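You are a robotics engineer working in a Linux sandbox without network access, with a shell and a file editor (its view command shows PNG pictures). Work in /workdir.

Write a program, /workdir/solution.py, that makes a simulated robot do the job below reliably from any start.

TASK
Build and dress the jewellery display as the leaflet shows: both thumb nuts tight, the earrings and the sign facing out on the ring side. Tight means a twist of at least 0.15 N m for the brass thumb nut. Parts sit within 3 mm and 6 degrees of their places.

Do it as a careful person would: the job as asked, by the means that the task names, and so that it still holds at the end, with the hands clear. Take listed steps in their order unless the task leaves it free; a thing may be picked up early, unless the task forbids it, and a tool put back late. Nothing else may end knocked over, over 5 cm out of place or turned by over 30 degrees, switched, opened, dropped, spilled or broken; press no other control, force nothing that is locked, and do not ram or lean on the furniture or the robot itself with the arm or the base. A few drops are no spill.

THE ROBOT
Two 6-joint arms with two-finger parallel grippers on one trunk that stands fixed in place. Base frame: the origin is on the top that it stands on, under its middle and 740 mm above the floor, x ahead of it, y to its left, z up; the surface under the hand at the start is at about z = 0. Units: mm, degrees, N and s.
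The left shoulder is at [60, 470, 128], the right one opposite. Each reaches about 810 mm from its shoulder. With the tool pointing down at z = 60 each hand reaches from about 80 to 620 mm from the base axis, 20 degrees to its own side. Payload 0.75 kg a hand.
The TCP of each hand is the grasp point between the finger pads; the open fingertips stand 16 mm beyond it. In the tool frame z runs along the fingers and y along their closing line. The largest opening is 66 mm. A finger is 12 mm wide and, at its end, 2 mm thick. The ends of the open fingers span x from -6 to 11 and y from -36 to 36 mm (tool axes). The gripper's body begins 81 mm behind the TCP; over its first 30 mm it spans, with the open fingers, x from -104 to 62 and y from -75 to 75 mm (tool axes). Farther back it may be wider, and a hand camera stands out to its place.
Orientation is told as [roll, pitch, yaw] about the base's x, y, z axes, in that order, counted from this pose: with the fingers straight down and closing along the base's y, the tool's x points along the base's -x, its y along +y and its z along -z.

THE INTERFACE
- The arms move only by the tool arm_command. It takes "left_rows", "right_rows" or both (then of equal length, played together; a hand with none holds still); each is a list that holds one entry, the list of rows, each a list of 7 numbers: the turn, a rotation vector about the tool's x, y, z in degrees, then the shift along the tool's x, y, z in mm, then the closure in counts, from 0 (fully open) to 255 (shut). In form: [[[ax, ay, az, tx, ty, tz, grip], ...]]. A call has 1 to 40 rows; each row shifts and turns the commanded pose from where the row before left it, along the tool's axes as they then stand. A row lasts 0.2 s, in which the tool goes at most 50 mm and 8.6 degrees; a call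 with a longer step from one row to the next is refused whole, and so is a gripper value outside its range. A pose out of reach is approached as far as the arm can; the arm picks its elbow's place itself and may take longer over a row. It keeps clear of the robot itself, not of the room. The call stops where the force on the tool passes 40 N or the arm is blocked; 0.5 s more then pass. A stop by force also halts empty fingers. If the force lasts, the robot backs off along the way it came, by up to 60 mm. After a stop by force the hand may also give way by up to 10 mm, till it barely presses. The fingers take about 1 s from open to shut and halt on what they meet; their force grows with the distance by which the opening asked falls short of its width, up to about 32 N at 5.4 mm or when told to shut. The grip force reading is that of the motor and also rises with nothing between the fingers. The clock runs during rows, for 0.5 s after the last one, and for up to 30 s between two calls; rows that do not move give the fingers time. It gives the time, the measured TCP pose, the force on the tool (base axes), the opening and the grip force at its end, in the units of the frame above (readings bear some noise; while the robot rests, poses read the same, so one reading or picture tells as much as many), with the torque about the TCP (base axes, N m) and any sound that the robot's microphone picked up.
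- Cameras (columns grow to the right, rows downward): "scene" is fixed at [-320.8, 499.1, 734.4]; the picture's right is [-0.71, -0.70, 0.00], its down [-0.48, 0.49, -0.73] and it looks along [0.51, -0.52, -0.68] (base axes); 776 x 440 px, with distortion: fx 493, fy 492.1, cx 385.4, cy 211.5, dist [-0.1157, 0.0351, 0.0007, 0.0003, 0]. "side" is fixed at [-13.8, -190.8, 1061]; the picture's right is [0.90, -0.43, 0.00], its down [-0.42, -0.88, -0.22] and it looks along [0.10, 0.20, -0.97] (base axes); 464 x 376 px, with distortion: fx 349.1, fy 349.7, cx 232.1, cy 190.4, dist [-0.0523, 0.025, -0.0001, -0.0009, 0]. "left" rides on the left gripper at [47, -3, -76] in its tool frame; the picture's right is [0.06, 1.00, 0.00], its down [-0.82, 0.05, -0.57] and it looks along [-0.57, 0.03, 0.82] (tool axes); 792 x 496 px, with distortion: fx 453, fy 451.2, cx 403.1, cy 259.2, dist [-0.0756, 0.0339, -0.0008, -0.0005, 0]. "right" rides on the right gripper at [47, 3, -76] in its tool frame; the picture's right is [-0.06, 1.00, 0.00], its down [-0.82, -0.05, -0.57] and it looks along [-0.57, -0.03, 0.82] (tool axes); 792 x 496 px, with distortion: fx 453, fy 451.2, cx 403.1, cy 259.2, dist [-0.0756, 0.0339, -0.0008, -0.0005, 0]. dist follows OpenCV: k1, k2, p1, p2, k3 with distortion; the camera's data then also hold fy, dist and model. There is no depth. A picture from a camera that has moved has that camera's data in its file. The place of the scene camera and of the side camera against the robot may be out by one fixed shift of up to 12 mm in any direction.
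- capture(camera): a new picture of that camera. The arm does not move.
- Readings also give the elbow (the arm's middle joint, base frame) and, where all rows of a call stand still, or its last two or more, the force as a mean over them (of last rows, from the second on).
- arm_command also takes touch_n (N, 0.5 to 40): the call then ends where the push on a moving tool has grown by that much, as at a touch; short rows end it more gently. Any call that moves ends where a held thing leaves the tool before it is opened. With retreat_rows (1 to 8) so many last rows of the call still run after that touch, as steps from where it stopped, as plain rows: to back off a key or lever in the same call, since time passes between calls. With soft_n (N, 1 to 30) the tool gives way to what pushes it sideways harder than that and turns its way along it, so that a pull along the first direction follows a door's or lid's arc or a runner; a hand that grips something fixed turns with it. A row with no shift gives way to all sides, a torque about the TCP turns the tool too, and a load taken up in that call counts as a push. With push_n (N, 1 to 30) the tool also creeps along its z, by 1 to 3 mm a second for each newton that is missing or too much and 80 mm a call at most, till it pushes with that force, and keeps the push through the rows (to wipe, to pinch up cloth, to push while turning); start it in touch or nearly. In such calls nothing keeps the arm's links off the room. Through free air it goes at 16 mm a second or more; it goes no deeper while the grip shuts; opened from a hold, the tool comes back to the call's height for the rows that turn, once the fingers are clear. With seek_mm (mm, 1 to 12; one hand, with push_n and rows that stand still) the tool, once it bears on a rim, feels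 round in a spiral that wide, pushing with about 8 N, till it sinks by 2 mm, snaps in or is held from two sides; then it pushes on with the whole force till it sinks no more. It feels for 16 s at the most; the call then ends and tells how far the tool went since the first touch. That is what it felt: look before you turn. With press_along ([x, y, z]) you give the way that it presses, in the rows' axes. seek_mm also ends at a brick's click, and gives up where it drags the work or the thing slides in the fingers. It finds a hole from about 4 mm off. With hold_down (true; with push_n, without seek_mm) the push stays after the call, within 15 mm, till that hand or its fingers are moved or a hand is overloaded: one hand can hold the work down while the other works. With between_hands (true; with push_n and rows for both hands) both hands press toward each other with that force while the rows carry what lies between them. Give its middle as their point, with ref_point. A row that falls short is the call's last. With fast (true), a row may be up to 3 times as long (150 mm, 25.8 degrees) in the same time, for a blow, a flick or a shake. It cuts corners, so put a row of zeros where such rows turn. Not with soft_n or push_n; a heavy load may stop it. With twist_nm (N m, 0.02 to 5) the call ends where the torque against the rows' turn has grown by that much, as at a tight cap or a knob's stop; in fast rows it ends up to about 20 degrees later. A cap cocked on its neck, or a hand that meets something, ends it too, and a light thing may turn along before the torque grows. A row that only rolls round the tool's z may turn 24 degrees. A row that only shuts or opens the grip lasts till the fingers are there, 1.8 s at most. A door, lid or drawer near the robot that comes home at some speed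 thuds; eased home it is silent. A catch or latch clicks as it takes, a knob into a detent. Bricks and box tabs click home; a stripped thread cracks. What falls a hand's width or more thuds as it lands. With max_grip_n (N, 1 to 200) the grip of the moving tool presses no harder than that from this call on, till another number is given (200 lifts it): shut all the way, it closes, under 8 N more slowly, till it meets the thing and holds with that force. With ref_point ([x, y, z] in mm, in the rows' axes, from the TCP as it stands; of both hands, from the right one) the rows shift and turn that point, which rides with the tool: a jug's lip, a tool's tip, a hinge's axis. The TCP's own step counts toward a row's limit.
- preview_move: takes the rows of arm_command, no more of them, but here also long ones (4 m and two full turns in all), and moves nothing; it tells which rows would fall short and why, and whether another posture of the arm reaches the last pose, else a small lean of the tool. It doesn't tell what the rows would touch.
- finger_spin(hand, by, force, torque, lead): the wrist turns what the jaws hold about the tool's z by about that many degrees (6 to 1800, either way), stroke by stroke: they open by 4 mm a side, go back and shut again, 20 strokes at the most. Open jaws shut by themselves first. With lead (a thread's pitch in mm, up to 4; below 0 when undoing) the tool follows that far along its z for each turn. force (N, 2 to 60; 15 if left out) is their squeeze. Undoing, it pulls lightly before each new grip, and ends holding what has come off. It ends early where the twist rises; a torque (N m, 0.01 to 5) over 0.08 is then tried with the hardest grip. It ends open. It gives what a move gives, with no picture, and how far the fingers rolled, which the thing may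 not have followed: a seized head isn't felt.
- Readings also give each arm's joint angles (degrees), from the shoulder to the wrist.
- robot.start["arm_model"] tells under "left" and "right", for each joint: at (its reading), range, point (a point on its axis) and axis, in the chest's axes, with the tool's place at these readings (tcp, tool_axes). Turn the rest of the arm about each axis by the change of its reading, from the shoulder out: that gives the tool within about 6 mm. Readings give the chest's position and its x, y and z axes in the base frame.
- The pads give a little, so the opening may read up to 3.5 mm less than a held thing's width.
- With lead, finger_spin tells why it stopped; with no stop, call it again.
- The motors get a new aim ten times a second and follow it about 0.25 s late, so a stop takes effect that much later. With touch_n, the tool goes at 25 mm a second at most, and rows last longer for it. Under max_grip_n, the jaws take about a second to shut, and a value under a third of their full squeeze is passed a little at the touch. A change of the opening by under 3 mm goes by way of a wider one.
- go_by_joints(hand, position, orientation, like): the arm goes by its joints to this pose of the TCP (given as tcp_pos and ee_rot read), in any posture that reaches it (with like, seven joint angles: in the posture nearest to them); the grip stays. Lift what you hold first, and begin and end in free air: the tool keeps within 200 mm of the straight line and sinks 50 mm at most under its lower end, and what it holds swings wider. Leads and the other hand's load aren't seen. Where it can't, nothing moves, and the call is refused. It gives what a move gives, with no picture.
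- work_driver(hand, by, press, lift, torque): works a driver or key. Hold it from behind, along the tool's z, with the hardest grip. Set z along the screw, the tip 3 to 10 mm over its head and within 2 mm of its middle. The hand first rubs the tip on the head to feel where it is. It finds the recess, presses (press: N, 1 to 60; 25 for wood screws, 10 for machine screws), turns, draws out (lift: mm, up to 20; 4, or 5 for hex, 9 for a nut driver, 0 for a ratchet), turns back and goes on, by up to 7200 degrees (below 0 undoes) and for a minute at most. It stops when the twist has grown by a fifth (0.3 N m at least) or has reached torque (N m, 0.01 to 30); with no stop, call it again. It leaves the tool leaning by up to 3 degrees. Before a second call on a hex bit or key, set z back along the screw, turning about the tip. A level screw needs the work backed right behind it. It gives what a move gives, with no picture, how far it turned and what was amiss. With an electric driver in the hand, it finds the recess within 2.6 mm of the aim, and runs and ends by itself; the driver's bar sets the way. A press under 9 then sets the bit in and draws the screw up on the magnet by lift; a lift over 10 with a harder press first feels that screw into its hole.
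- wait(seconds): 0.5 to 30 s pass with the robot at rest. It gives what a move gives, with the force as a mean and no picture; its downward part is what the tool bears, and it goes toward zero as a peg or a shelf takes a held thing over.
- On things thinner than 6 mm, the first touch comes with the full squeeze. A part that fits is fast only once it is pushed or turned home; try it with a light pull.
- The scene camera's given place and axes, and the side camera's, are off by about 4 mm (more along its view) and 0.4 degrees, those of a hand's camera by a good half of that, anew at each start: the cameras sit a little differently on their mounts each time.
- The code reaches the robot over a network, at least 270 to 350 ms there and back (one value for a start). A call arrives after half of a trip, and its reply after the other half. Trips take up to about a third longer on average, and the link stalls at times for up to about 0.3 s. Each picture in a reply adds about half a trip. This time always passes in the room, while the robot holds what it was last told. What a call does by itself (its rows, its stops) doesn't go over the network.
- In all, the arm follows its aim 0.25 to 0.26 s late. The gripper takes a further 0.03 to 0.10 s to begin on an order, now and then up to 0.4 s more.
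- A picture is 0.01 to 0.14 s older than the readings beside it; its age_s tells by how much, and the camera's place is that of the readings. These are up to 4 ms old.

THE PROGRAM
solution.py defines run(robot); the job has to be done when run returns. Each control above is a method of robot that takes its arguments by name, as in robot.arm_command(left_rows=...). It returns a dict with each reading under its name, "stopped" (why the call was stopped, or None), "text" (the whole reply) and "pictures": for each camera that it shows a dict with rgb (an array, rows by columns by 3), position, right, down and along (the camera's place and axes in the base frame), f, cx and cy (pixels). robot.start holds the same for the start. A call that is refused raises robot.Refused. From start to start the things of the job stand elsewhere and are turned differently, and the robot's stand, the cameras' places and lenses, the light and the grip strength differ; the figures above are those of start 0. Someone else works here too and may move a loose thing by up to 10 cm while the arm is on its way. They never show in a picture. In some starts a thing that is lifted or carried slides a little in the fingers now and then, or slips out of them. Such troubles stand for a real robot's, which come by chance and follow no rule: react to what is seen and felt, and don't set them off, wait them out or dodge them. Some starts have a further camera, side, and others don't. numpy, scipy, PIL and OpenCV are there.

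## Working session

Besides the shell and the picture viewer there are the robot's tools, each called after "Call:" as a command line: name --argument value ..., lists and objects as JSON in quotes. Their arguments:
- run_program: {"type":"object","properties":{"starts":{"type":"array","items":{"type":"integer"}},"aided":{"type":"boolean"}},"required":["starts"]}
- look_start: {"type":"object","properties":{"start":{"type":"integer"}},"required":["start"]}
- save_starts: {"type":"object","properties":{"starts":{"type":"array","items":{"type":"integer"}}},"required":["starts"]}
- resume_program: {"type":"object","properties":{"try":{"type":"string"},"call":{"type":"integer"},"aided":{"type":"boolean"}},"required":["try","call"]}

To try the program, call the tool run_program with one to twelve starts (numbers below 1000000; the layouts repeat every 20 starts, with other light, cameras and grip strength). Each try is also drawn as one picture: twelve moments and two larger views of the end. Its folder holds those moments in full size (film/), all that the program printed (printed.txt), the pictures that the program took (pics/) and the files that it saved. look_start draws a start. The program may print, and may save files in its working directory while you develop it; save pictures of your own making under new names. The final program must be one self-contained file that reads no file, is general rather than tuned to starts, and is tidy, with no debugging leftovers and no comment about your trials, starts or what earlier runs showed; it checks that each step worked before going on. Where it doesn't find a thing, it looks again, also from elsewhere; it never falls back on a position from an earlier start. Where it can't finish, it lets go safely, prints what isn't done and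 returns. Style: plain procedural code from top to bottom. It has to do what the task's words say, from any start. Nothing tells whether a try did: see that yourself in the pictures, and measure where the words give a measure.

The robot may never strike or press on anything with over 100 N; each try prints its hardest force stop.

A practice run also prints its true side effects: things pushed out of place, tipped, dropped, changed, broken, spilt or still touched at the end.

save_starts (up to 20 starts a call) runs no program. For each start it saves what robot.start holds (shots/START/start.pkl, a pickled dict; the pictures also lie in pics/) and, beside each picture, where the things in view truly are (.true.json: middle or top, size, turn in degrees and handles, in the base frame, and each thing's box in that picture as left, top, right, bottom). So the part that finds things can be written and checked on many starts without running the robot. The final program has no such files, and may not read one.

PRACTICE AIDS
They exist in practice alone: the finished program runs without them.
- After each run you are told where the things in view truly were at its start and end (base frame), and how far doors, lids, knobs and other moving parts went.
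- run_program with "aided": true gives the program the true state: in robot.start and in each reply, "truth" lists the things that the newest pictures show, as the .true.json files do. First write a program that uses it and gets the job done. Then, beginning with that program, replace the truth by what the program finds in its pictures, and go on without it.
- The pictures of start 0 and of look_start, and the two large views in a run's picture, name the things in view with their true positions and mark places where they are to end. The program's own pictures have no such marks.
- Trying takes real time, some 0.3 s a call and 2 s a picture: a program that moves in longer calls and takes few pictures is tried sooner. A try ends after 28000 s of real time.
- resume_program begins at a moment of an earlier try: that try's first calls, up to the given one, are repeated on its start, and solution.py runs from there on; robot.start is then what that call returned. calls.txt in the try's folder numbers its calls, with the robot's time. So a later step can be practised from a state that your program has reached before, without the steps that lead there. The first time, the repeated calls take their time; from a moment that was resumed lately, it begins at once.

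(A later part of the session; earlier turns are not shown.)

```bash
cd /workdir && ls src dev && wc src/* && cat build.sh && cat src/i_job.py && cat src/h_handle.py
```

```text
dev:
X.pkl
a1.py
a10.py
a11.py
a2.py
a3.py
a4.py
a5.py
a6.py
a7.py
a8.py
a9.py
basetop.npy
c1.py
c2.py
cal.pkl
core.py
d1.py
e1.py
e2.py
e3.py
e4.py
e5.py
f1.py
fake0.py
jf.py
jf2.py
jf3.py
jl.py
kin.py
lg
lib0.py
m1.py
m2.py
ov.py
pl.py
pl2.py
pl3.py
r1.py
rep.py
s1.py
s2.py
sg.pkl
sh1.py
sh2.py
sm
t1.py
t10.py
t11.py
t12.py
t2.py
t3.py
t4.py
t5.py
t5b.py
t6.py
t7.py
t8.py
t9.py
tr.py
vis0.py
x1.py
x2.py
x3.py
x4.py
x5.py
x6.py
x7.py

src:
a_geom.py
b_model.py
c_vision.py
d_motion.py
e_look.py
f_find.py
g_grips.py
h_handle.py
i_job.py
y_dev.py
   89   366  2765 src/a_geom.py
  119   849  6600 src/b_model.py
  237  1665 13483 src/c_vision.py
  332  2177 16989 src/d_motion.py
  220  1250 11296 src/e_look.py
  109   692  5606 src/f_find.py
   94   550  4419 src/g_grips.py
  280  1575 13191 src/h_handle.py
   85   397  3656 src/i_job.py
   72   519  4356 src/y_dev.py
 1637 10040 82361 total
#!/bin/bash
# build.sh [experiment]: development build
cd /workdir; (cat src/[a-y]_*.py; [ -n "$1" ] && cat dev/$1.py; echo; echo "run = wrap(run)") > solution.py; python -m py_compile solution.py
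# ---------------------------------------------------------------------------
# The job
# ---------------------------------------------------------------------------

def recover(trouble):
    """Put back what is held, draw the hands away and see where everything is now."""
    print("Trying again:", trouble)
    log("TROUBLE", trouble)
    snapshot("trouble")
    for hand in JOB.hands:
        if hand.held:
            set_in(hand.held, hand.taken)
    for hand in sorted(JOB.hands, key=lambda one: -one.pose[2, 3]):
        stand_back(hand)
    take_stock()


def install(wanted):
    """Fill seats, given as (kind, seat), in their order as far as the arms can reach; give the parts set in."""
    filled, troubles = {}, 0
    while len(filled) < len(wanted):
        try:
            for number, (kind, seat) in enumerate(wanted):
                parts = [t for t in JOB.things if t.kind == kind and t not in filled.values() and number not in filled]
                plans = [(plan_moves(part, seat), part) for part in parts]
                plans = [plan for plan in plans if cost_of(plan[0]) < np.inf]
                if plans:
                    moves, part = min(plans, key=lambda plan: cost_of(plan[0]))
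                    move_part(part, moves)
                    filled[number] = part
                    snapshot("installed")
                    break
            else:
                raise Trouble("no hand can bring the %s to its place" % kind)
        except Trouble as trouble:
            troubles += 1
            if troubles > 3:
                raise
            recover(trouble)
    return [filled[number] for number in range(len(wanted))]


def fetch_out(parts, wanted):
    """Move to an open spot those parts that could hardly be reached once the wanted ones stand in their seats."""
    for part in parts:
        present = JOB.things
        JOB.things = present + [make_thing("planned", kind, world(seat)) for kind, seat in wanted]
        cost = min(way.cost for way in ways_at(part, place_of(part)))
        spots = stations(part)
        JOB.things = present
        log("fetch", part.name, cost)
        if cost > 30:
            takings = ways_at(part, place_of(part))
            move_part(part, min(([best_move(takings, ways_at(part, spot))] for spot in spots), key=cost_of))


def run(robot):
    set_up(robot)
    base = JOB.base = make_thing("base", "base", shift(360, 0))
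    leaflet = find_leaflet()
    JOB.things.append(leaflet)
    calibrate(base)
    JOB.things.append(base)
    JOB.missing = [make_thing("%s %d" % (kind, k), kind, None) for k, kind in enumerate(LOOSE_KINDS)]
    pictures = take_stock()
    fit([leaflet], pictures, [(leaflet, [10, 10, 0.1, 0.1, 0.1, 2])], (24, 10, 3))
    cones = install([("cone", make_seat(base, shift(*at, 19), 7)) for at in HOLES])
    install([(stone, make_seat(cone, shift(z=12), 42)) for stone, cone in zip(RINGS, cones)])
    install([("sign", make_seat(base, shift(*SIGN_SLOT, 16), 10))])
    frame = [("post", make_seat(base, shift(*at, 10), 16)) for at in SOCKETS]
    frame.append(("shelf", make_seat(base, shift(0, SOCKETS[0][1], 10 + POST_BODY), 24)))
    fetch_out([thing for thing in JOB.things if thing.kind == "nut"], frame)
    posts = install(frame[:2])
    shelf, = install(frame[2:])
    for nut in install([("nut", make_seat(post, shift(z=NUT_START), 2)) for post in posts]):
        tighten(nut)
        snapshot("installed")
    slots = [make_seat(shelf, shift(x, 0, 6), 10) for x in CARD_SLOTS]
    for stone in CARDS:
        JOB.slots[stone] += slots
    install(list(zip(CARDS, slots)))
    for hand in JOB.hands:
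        stand_back(hand)


# ---------------------------------------------------------------------------
# Picking parts up and setting them in
# ---------------------------------------------------------------------------

def freedom(thing):
    """The node that a fit may move to match the thing, and how far. A seated thing is first put in its place."""
    for hand in JOB.hands:
        if thing is hand.held:
            square_to_pads(hand)
            return hand.pinch, FLAT_IN_HAND if thing.kind in CARDS else IN_HAND
    if thing.on is None:
        return thing, ON_TABLE
    thing.pose = np.eye(4)
    return thing, IN_SLOT if thing.kind in JOB.slots else IN_SEAT


def measure(hands, things, loose=None):
    """Fit the things to new pictures from these hands; give those, and the map from the room to the first hand."""
    pictures = [look(hand) for hand in hands]
    told = hands[0].pose
    free = [(node, JUST_SET if node is loose else spread) for node, spread in map(freedom, things)]
    for thing, (node, _) in zip(things, free):
        if thing.kind in CARDS and node is thing and thing.on:
            sweep(thing, pictures, LEANS, 0, 1)
    fit(things, pictures, free + [(hand, OF_HAND) for hand in hands], (24, 12, 6, 3))
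    log("measure", *[to_twist(inv(tool_pose(h, h.joints)) @ h.pose)[:3] for h in hands], *["| " + " ".join("%s %.2f/%.2f" % (t.kind, *support(t, [p])) for t in things) for p in pictures])
    snapshot("measure", pictures, things)
    return [keep(picture) for picture in pictures], told @ inv(hands[0].pose)


def confirm(things, pictures):
    for thing in things:
        borne, share = max(support(thing, [picture]) for picture in pictures)
        if borne < 0.3:
            raise Trouble("the %s isn't where it was expected" % thing.kind)


def square_to_pads(hand):
    """A held part lies flat between the pads: it can only have slid along them or swung about the pinch."""
    part, grip = hand.held, hand.taken.grip
    slide = to_twist(inv(PINCH) @ hand.pinch.pose @ part.pose @ grip @ PINCH) * [1, 0, 1, 0, 1, 0]
    hand.pinch.pose, part.pose = PINCH, from_twist(slide) @ inv(grip @ PINCH)


def sight_grip(hand, part, grip):
    """Look at a part, or for an edge-on card at its slot; give the tool pose at which this hand has that grip on it."""
    things = carriers(part) if part.kind in CARDS and part.on else [part, *carriers(part)]
    pictures, to_hand = measure([hand], things)
    confirm(things[:1], pictures)
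    note_pose(hand, hand.reading)
    return to_hand @ world(place_of(part)) @ grip


def pick_up(part, way):
    hand, grip = way.hand, way.turn @ way.grip
    stand_back(other_hand(hand))
    hand.closure = 0
    travel(hand, arm_joints(hand, within_reach(hand, world(way.seat) @ grip @ shift(z=-standoff(part)))))
    goal = sight_grip(hand, part, grip)
    hand.closure = closure_for(way.opening)
    settle(hand, within_reach(hand, goal @ shift(z=22 - standoff(part))), PADS, 2)
    glide(hand, goal, 40)
    for attempt in range(3):
        goal = sight_grip(hand, part, grip)
        log("at grip", to_twist(inv(goal) @ hand.pose))
        if attempt == 2 or np.abs(carry(hand.pose - goal, PADS)).max() < 1.3:
            break
        settle(hand, goal, PADS, 1.0)
    set_fingers(hand, 255)
    log("gripped", part.name, hand.width, DEV.reply[hand.name + "_gripper_force"])
    if not -3.5 < hand.width - HOLDS[part.kind].width < 2:
        set_fingers(hand, closure_for(way.opening))
        raise Trouble("the fingers didn't close on the %s as they should" % part.kind)
    hand.held, hand.taken = part, way
    part.on, part.pose = hand.pinch, inv(world(hand.pinch)) @ goal @ inv(way.grip)
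    square_to_pads(hand)
    glide(hand, shift(z=way.seat.depth + 8) @ hand.pose, 20)
    glide(hand, within_reach(hand, shift(z=20) @ hand.pose), 50)
    log("lifted", hand.width)


def bring_watcher(holder, part, postures):
    """Bring the free hand to where its camera sees the most of the part and of the base; give the hands that look."""
    hand = other_hand(holder)
    near = 130 + 0.9 * part.shape.radius
    options = viewpoints(hand, [world(part)[:3, 3]], (near, near + 130), (35, 75), 12000, postures)[:80]
    scores = []
    for joints in options:
        picture = imagined_picture(hand, joints)
        picture.screens += JOB.things + holder.body
        own, rest = (edges_in_view(thing, picture) for thing in (part, JOB.base))
        scores.append((own.length @ own.seen) * own.seen.mean() * (0.2 + rest.seen.mean()))
    log("watcher", len(options), max(scores, default=0))
    hand.closure = 0
    for joints in options[np.argsort(-np.array(scores) / (1 + 0.03 * effort(hand, options)))[:4]]:
        route = plan_route(hand, joints, 3)
        if route:
            follow(hand, route)
            return [holder, hand]
    return [holder]


def landmarks(seat):
    """The things by which a seat is sighted: those that carry it, and the posts and shelf that stand with it."""
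    beneath = carriers(seat)
    return [thing for thing in JOB.things if thing in beneath
            or thing.kind in ("post", "shelf") and JOB.base in beneath and rides_on(thing, JOB.base)]


def tool_over(way, height, stance=np.eye(4)):
    """The tool pose that holds the part at that height over its seat."""
    return world(way.seat) @ shift(z=height) @ stance @ way.turn @ inv(way.hand.pinch.pose @ way.hand.held.pose)


def corner_first(part, way):
    """The stances in which a card dips one corner into its slot, slides to that end and straightens up.

    It is the corner away from the hand, toward which pressing drives the card, if the arm reaches that far.
    """
    for corner in sorted(np.array(HOLDS[part.kind].ends), key=lambda end: -end @ way.grip[:3, 2]):
        stances = [shift(corner[0] + slide * np.sign(corner[0])) @ turn(Y, np.degrees(rise / corner[0])) @ shift(-corner[0])
                   for slide, rise in ((-3, 3.2), (-3, 3.2), (3, 3.2), (2, 2))]
        if joint_margin(arm_joints(way.hand, tool_over(way, way.seat.depth + 8, stances[0]))) > 2:
            break
    return stances


def line_up(part, way, hands, stance):
    """Hold the part just over its seat, as the cameras see the two; give its ends and the map to the hand."""
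    hand, things = way.hand, [part, *landmarks(way.seat)]
    for attempt in range(5):
        pictures, to_hand = measure(hands, things)
        confirm([part] + [thing for thing in things if thing.on is None], pictures)
        ends = carry(hand.pinch.pose @ part.pose, HOLDS[part.kind].ends)
        goal = to_hand @ tool_over(way, way.seat.depth, stance)
        miss = landing_miss(hand, goal, ends)
        log("in hand", to_twist(inv(PINCH) @ hand.pinch.pose @ part.pose @ way.grip @ PINCH), "miss", miss)
        if attempt == 4 or attempt > 0 and miss < 1.2:
            return ends, to_hand
        settle(hand, goal, ends, 0.8, 7)


def press_home(part, way, hands):
    """Lower the part into its seat and press it, wiggling it if it catches; if it stays out, lift it and try again."""
    hand, seat = way.hand, way.seat
    stances = corner_first(part, way) if part.kind in JOB.slots else [np.eye(4)]
    for _ in range(5):
        ends, to_hand = line_up(part, way, hands, stances[0])
        lower(hand, to_hand @ tool_over(way, seat.depth - 4, stances[0]), ends)
        log("entered", to_twist(inv(to_hand @ world(seat) @ way.turn) @ world(part)), hand.force)
        for sunk, stance in zip((5.5, 6.5, 10), stances[1:]):
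            glide(hand, to_hand @ tool_over(way, seat.depth - sunk, stance), 8)
            log("slid", to_twist(inv(to_hand @ world(seat) @ way.turn) @ world(part)), hand.force)
        glide(hand, to_hand @ tool_over(way, max(seat.depth - 9, -6)), 15)
        if height_over(seat, part, to_hand) > max(seat.depth - 4, 1.2):
            log("caught", to_twist(inv(to_hand @ world(seat) @ way.turn) @ world(part)), hand.force)
            glide(hand, to_hand @ tool_over(way, seat.depth - 8), 1.2, 4)
        if height_over(seat, part, to_hand) < seat.depth - 3:
            glide(hand, to_hand @ tool_over(way, -6), 15)
        log("pressed", to_twist(inv(to_hand @ world(seat) @ way.turn) @ world(part)), hand.force)
        relax(hand)
        pictures, to_hand = measure(hands, [part, *landmarks(seat)])
        log("seen", to_twist(inv(world(seat) @ way.turn) @ world(part)), hand.force)
        if height_over(seat, part, np.eye(4)) < np.clip(seat.depth / 2, 2.5, 6):
            return
        note_pose(hand, hand.reading)
        glide(hand, shift(z=seat.depth + 10 - height_over(seat, part, to_hand)) @ hand.pose, 20)
    raise Trouble("the %s doesn't go into its place" % part.kind)


def height_over(seat, part, to_hand):
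    return (inv(to_hand @ world(seat)) @ world(part))[2, 3]


def set_in(part, way):
    hand, seat = way.hand, way.seat
    travel(hand, arm_joints(hand, within_reach(hand, tool_over(way, seat.depth + 22))))
    leaving = within_reach(hand, tool_over(way, 0) @ shift(z=[0, -standoff(part)]))
    hands = bring_watcher(hand, part, [hand.joints, *arm_joints(hand, leaving)])
    press_home(part, way, hands)
    hand.held = None
    part.on, part.pose = (seat, np.eye(4)) if seat.on else (None, seat.pose)
    set_fingers(hand, closure_for(way.opening))
    glide(hand, within_reach(hand, hand.pose @ shift(z=-standoff(part))), 50)
    set_fingers(hand, 0)
    pictures, _ = measure(hands, [part, *landmarks(seat)], part if seat.on else None)
    log("placed", part.name, to_twist(part.pose))
    log_truth(part)
    confirm([part], pictures)


def move_part(part, moves):
    for number, (taking, leaving) in enumerate(moves):
        log("PLAN", part.name, taking.hand.name, taking.cost, leaving.cost, 180 - lean(taking.grip), "relay" * (number < len(moves) - 1))
        pick_up(part, taking)
        set_in(part, leaving)


# ---------------------------------------------------------------------------
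# Tightening a nut
# ---------------------------------------------------------------------------

PITCH, NUT_OPENING = 1.0, 46.0
STROKES, STROKE = 7, 305.0              # these bring a nut down to just short of the shelf
TIGHT, TWIST_AIM = 0.15, 0.195          # N m


def roll(hand, angle, step):
    """Turn the wrist alone by that angle, in steps of that size; give the torque against a clockwise turn."""
    send(hand, np.linspace(hand.target, hand.target + [0, 0, 0, 0, 0, angle], int(abs(angle) / step) + 2)[1:])
    return -hand.torque @ hand.reading[:3, 2]


def nut_grip(hand, nut, off_axis):
    """The grip from above for the start of a stroke, with the nut that far from the wrist's axis."""
    grip = shift(z=3) @ grip_on("nut") @ shift(PINCH[0, 3] - off_axis)
    return turn(Z, arm_joints(hand, within_reach(hand, world(nut.on) @ grip))[5] + STROKE / 2) @ grip


def come_down_on(hand, nut):
    grip = nut_grip(hand, nut, 0)
    hand.closure = closure_for(NUT_OPENING)
    travel(hand, arm_joints(hand, within_reach(hand, world(nut.on) @ grip @ shift(z=-standoff(nut)))))
    glide(hand, within_reach(hand, sight_grip(hand, nut, grip) @ shift(z=-12)), 30)


def lift_off(hand, height):
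    set_fingers(hand, closure_for(NUT_OPENING))
    glide(hand, within_reach(hand, hand.pose @ shift(z=-height)), 40)


def grip_anew(hand, nut, off_axis):
    """Open the fingers, turn the wrist back, centre the fingers on the nut and shut them."""
    if hand.width < HOLDS["nut"].width - 3:
        lift_off(hand, standoff(nut))
        come_down_on(hand, nut)
    elif hand.closure == 255:
        lift_off(hand, 12)
        roll(hand, -STROKE / 2 - hand.target[5], 23)
    goal = within_reach(hand, sight_grip(hand, nut, nut_grip(hand, nut, off_axis)))
    glide(hand, goal, 20)
    log("at nut", to_twist(inv(goal) @ hand.pose), 180 - lean(goal))
    if np.abs(carry(inv(goal) @ hand.pose, PADS) - PADS).max() > 1.8:
        settle(hand, goal, PADS, 1.3)
    set_fingers(hand, 255)
    relax(hand, 0)


def draw_tight(hand, friction):
    """Turn the nut on in small steps; give the most twist that it took, beyond that of its free run."""
    twists, most = [0, 0], 0
    while most < TWIST_AIM and len(twists) < 30 and hand.width > HOLDS["nut"].width - 3:
        twists.append(roll(hand, 3, 2) - friction)
        most = max(most, np.mean(twists[-3:]))
    log("twists", friction, twists, most, hand.width)
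    return most


def tighten(nut):
    """Run the nut down its stud with strokes of the wrist, then draw it tight."""
    hand = min(JOB.hands, key=lambda one: norm(one.shoulder - world(nut)[:3, 3]))
    stand_back(other_hand(hand))
    come_down_on(hand, nut)
    free_run, most = [], 0
    for _ in range(STROKES):
        grip_anew(hand, nut, 1.5)
        free_run.append(roll(hand, STROKE, 12))
        nut.on.pose = nut.on.pose @ shift(z=-STROKE / 360 * PITCH)
        log("stroke", hand.joints[5], free_run[-1], hand.width, nut.on.pose[2, 3], hand.force)
    for _ in range(6):
        grip_anew(hand, nut, 2.8)
        most = max(most, draw_tight(hand, np.median(free_run)))
        if most > TIGHT + 0.02:
            break
    lift_off(hand, standoff(nut))
    log_truth(nut)
    if most < TIGHT:
        raise Trouble("a nut doesn't come tight")
```

```bash
cd /workdir && cat src/f_find.py src/g_grips.py
```

```text
# ---------------------------------------------------------------------------
# Finding the parts
# ---------------------------------------------------------------------------

# How unsure the twist is of a thing on the table, of a card in its slot, of a hand, and of what it holds.
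ON_TABLE = [4, 4, 0.1, 0.05, 0.05, 4]
IN_SLOT = [0.5, 0.5, 0.1, 1.5, 0.1, 0.5]
OF_HAND = [1.2, 1.2, 1.2, 0.25, 0.25, 0.25]
IN_HAND = [2.5, 0.4, 2.5, 0.7, 4, 0.7]
FLAT_IN_HAND = [2.5, 0.02, 2.5, 0.1, 4, 0.1]
IN_SEAT = [0.4, 0.4, 0.2, 0.2, 0.2, 0.2]
JUST_SET = [1, 1, 3, 2, 2, 2]

LOOSE_KINDS = ["rack", "shelf", "post", "post", "cone", "cone", "cone", "nut", "nut"] + RINGS
LEANS = shift(z=5) @ turn(X, np.array([0.0, -5.5, 5.5])) @ shift(z=-5)          # of a card in its slot
ENOUGH_CREDIT = 0.25


def resting_poses(kind):
    """The ways in which a kind of thing may stand on the table, and the step in which to search for it."""
    if kind in ("shelf", "rack"):
        return [turn(Z, angle) for angle in range(0, 180, 6 if kind == "shelf" else 10)], 10
    return [turn(Z, angle) for angle in ((0, 30, 60) if kind == "post" else (0,))], 4 if kind in ("post", "cone") else 3


def credit(thing, pictures):
    """How well the two best pictures show the thing's edges and colours where it is thought to be, from 0 to 1."""
    scores, hollow = [0.0], []
    for picture in pictures:
        if edge_candidates(thing, picture, 3).share > 0.4:
            seen = make_thing(thing.name, thing.kind, world(thing))
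            fit([seen], [picture], [(seen, OF_HAND)], (6, 3))
            scores.append(support(seen, [picture])[0] * contrast_scores(seen, [picture], np.zeros((1, 3)), 1.6)[0])
            middle = to_pixels(picture, carry(seen.pose, [[seen.shape.middle]]))[0]
            hollow.append(sample(colour_map(picture, list(COLOURS).index("table")), middle)[0, 0] > 128)
    log("credit", thing.name, world(thing)[:2, 3], sorted(scores), np.mean(hollow) if hollow else -1)
    if not hollow or (np.mean(hollow) > 0.4) != (thing.kind in RINGS and thing.on is None):
        return 0.0
    return np.mean(sorted(scores)[-2:])


def search(thing, pictures, spots):
    """Put the thing at its likeliest place near the spots, away from the other things; tell if it is there."""
    poses, step = resting_poses(thing.kind)
    spots = spots * [1, 1, 0] + [0, 0, thing.shape.boxes[0, :, 2].mean()]
    votes = np.zeros(len(spots))
    for picture in pictures:
        pixels, seen = to_pixels(picture, spots[None])
        nearby = cv2.dilate(colour_map(picture, thing.shape.colour[0]), np.ones((51, 51), np.uint8))
        votes += (seen * sample(blind_map(picture), pixels) * ((sample(nearby, pixels) > 128) - 0.4))[0]
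    tiles = np.unique(np.round(spots[votes > 0, :2] / (14 * step)), axis=0) * 14 * step
    others = [other for other in JOB.things if not rides_on(other, thing)]
    guesses = [make_thing(thing.name, thing.kind, None) for _ in tiles]
    for guess, tile in zip(guesses, tiles):
        guess.match = sweep(guess, pictures, [shift(*tile) @ pose for pose in poses], 7 * step, step, others)
    for guess in sorted(guesses, key=lambda g: -g.match)[:8]:
        sweep(guess, pictures, [guess.pose @ turn(Z, angle) for angle in (-3, -1, 1, 3)], 3 * step, step / 3, others)
        fit([guess], pictures, [(guess, ON_TABLE)])
        middle = carry(guess.pose, [guess.shape.middle * [1, 1, 0.2]])
        if min(gaps_to(other, middle)[0] for other in others) > 5 and credit(guess, pictures) > ENOUGH_CREDIT:
            thing.pose, thing.on = guess.pose, None
            return True
    return False


def find_leaflet():
    data = JOB.robot.start["pictures"]["scene"]
    picture = make_picture(data, table_tint(data["rgb"]), camera_pose(data))
    picture.screens = JOB.hands[0].body + JOB.hands[1].body
    leaflet = make_thing("leaflet", "leaflet", None)
    sweep(leaflet, [picture], [shift(530, 0)], 180, 8)
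    return leaflet


def fill_rack(rack, pictures):
    """Tell which way the rack faces, and which card stands in which of its slots."""
    def filled(way, order):
        return [make_thing(kind, kind, LEANS[int(kind in CARDS)], make_seat(rack, way @ shift(*slot, 8), 10))
                for kind, slot in zip(("sign",) + order, RACK_SLOTS)]

    fillings = [filled(turn(Z, angle), order) for angle in (0, 180) for order in permutations(CARDS)]
    scores = [sum(contrast_scores(card, pictures, np.zeros((1, 3)), 1.6)[0] for card in cards) for cards in fillings]
    log("rack", scores)
    sign, *cards = fillings[np.argmax(scores)]
    JOB.things += [sign, *cards]
    JOB.slots = {"sign": [sign.on], **{card.kind: [card.on for card in cards] for card in cards}}


def take_stock():
    """Survey the table till all loose things are found, where they were or elsewhere."""
    for _ in range(3):
        pictures = survey(TABLE_SPOTS, 2)
        for thing in [t for t in JOB.things if t.on is None and t.kind in LOOSE_KINDS]:
            fit([thing], pictures, [(thing, ON_TABLE)])
            if credit(thing, pictures) < ENOUGH_CREDIT:
                JOB.things.remove(thing)
                JOB.missing.append(thing)
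        for thing in list(JOB.missing):
            if search(thing, pictures, TABLE_SPOTS):
                JOB.missing.remove(thing)
                JOB.things.append(thing)
                if thing.kind == "rack" and not JOB.slots:
                    fill_rack(thing, pictures)
        snapshot("found", pictures)
        if not JOB.missing:
            return pictures
    raise Trouble("not found: " + ", ".join(thing.kind for thing in JOB.missing))


# ---------------------------------------------------------------------------
# Choosing grips
# ---------------------------------------------------------------------------

def make_hold(width, height, symmetry, half=0):
    """A part's width between the fingers, the height of the pinch, the turn that leaves it alike, its half length."""
    return Record(width=width, height=height, turns=turn(Z, np.arange(0.0, 360, symmetry)),
                  sides=(0, 180) if symmetry == 360 else (0,), ends=[[-half, 0, 0], [half, 0, 0]])


HOLDS = {
    "cone": make_hold(16, 22, 15), "sign": make_hold(3, 33, 360, 35), "post": make_hold(20, 55, 90, 10),
    "shelf": make_hold(36, 6.5, 180, 112), "nut": make_hold(25, 7.5, 15),
    **{stone: make_hold(24.6, 5, 15) for stone in RINGS}, **{stone: make_hold(1.6, 55, 360, 23) for stone in CARDS},
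}
PADS = [PINCH[:3, 3]]
TILTS = range(-48, 49, 6)


def grip_on(kind, side=0, tilt=0):
    """A tool pose, in a part's frame, by which the part can be held."""
    return shift(z=HOLDS[kind].height) @ turn(Z, side) @ turn(Y, tilt) @ DOWN @ inv(PINCH)


def standoff(part):
    """How far the tool backs off till the fingers are clear of the part."""
    return part.shape.corners[:, 2].max() - HOLDS[part.kind].height + 35 + 25 * (part.kind in RINGS)


def carriers(node):
    return [thing for thing in JOB.things if rides_on(node.on, thing)]


def place_of(part):
    return part.on or make_seat(None, part.pose, 0)


def best_way(hand, grip, part, seat):
    """How awkward it is to take or leave a part at a seat with this grip, with the best turn and opening for it."""
    hold, way = HOLDS[part.kind], Record(hand=hand, grip=grip, seat=seat, cost=np.inf)
    poses = world(seat) @ hold.turns @ grip
    joints = arm_joints(hand, np.array([poses, shift(z=seat.depth + 8) @ poses,
                                        within_reach(hand, poses @ shift(z=-standoff(part)))]))
    margin = joint_margin(joints).min(0)
    able = np.flatnonzero((margin > 2) & (np.ptp(joints, axis=0).max(1) < 50))
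    for spare in (24, 10) if len(able) else ():
        opening, posture = hold.width + spare, joints[0, able]
        room = clearance(hand, posture, opening, skip=[part, *carriers(seat)], floor=-20).clip(0.1, 30)
        gaps = clearance(hand, joints[:, able].reshape(-1, 6), opening, skip=[part]).reshape(3, -1).min(0)
        costs = 40 / margin[able] + 60 / room + 120 / spare + (posture[:, 3] / 50) ** 2
        costs[(gaps <= 0) | (room < 1.5)] = np.inf
        if costs.min() < way.cost:
            way.cost, way.turn, way.opening = costs.min(), hold.turns[able[costs.argmin()]], opening
    way.cost += ((180 - lean(grip)) / 20) ** 2
    return way


def ways_at(part, seat):
    return [best_way(hand, grip_on(part.kind, side, tilt), part, seat)
            for hand, side, tilt in product(JOB.hands, HOLDS[part.kind].sides, TILTS)]


def cost_of(moves):
    return sum(way.cost for move in moves for way in move)


def best_move(takings, leavings):
    return min(zip(takings, leavings), key=lambda move: cost_of([move]))


def stations(part):
    """Free seats where a part can be left for a new grip: slots for cards, else open spots of the table."""
    if part.kind in JOB.slots:
        free = [slot for slot in JOB.slots[part.kind] if all(
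            thing is part or norm((world(thing) - world(slot))[:3, 3]) > 4 for thing in JOB.things)]
        return [make_seat(slot.on, slot.pose @ turn(Z, angle), slot.depth) for slot in free for angle in (0, 180)]
    ends = np.linspace(*HOLDS[part.kind].ends, 7)
    poses = shift(*TABLE_SPOTS[:, :2].T) @ turn(Z, heading(JOB.base.pose))
    room = np.min([gaps_to(thing, carry(poses, ends)).min(1) for thing in JOB.things if thing is not part], 0)
    costs = norm(TABLE_SPOTS[:, :2] - [220, 0], axis=1) - 4 * room.clip(max=70)
    return [make_seat(None, poses[k], 0) for k in np.argsort(costs) if room[k] > 40][:24:3]


def plan_moves(part, seat):
    """The easiest moves, each a way to take the part and a way to leave it, that bring it to the seat."""
    takings, leavings = ways_at(part, place_of(part)), ways_at(part, seat)
    plans = [[best_move(takings, leavings)]]
    if cost_of(plans[0]) > 70:
        for station in stations(part):
            between = ways_at(part, station)
            plans.append([best_move(takings, between), best_move(between, leavings)])
    return min(plans, key=cost_of)
```

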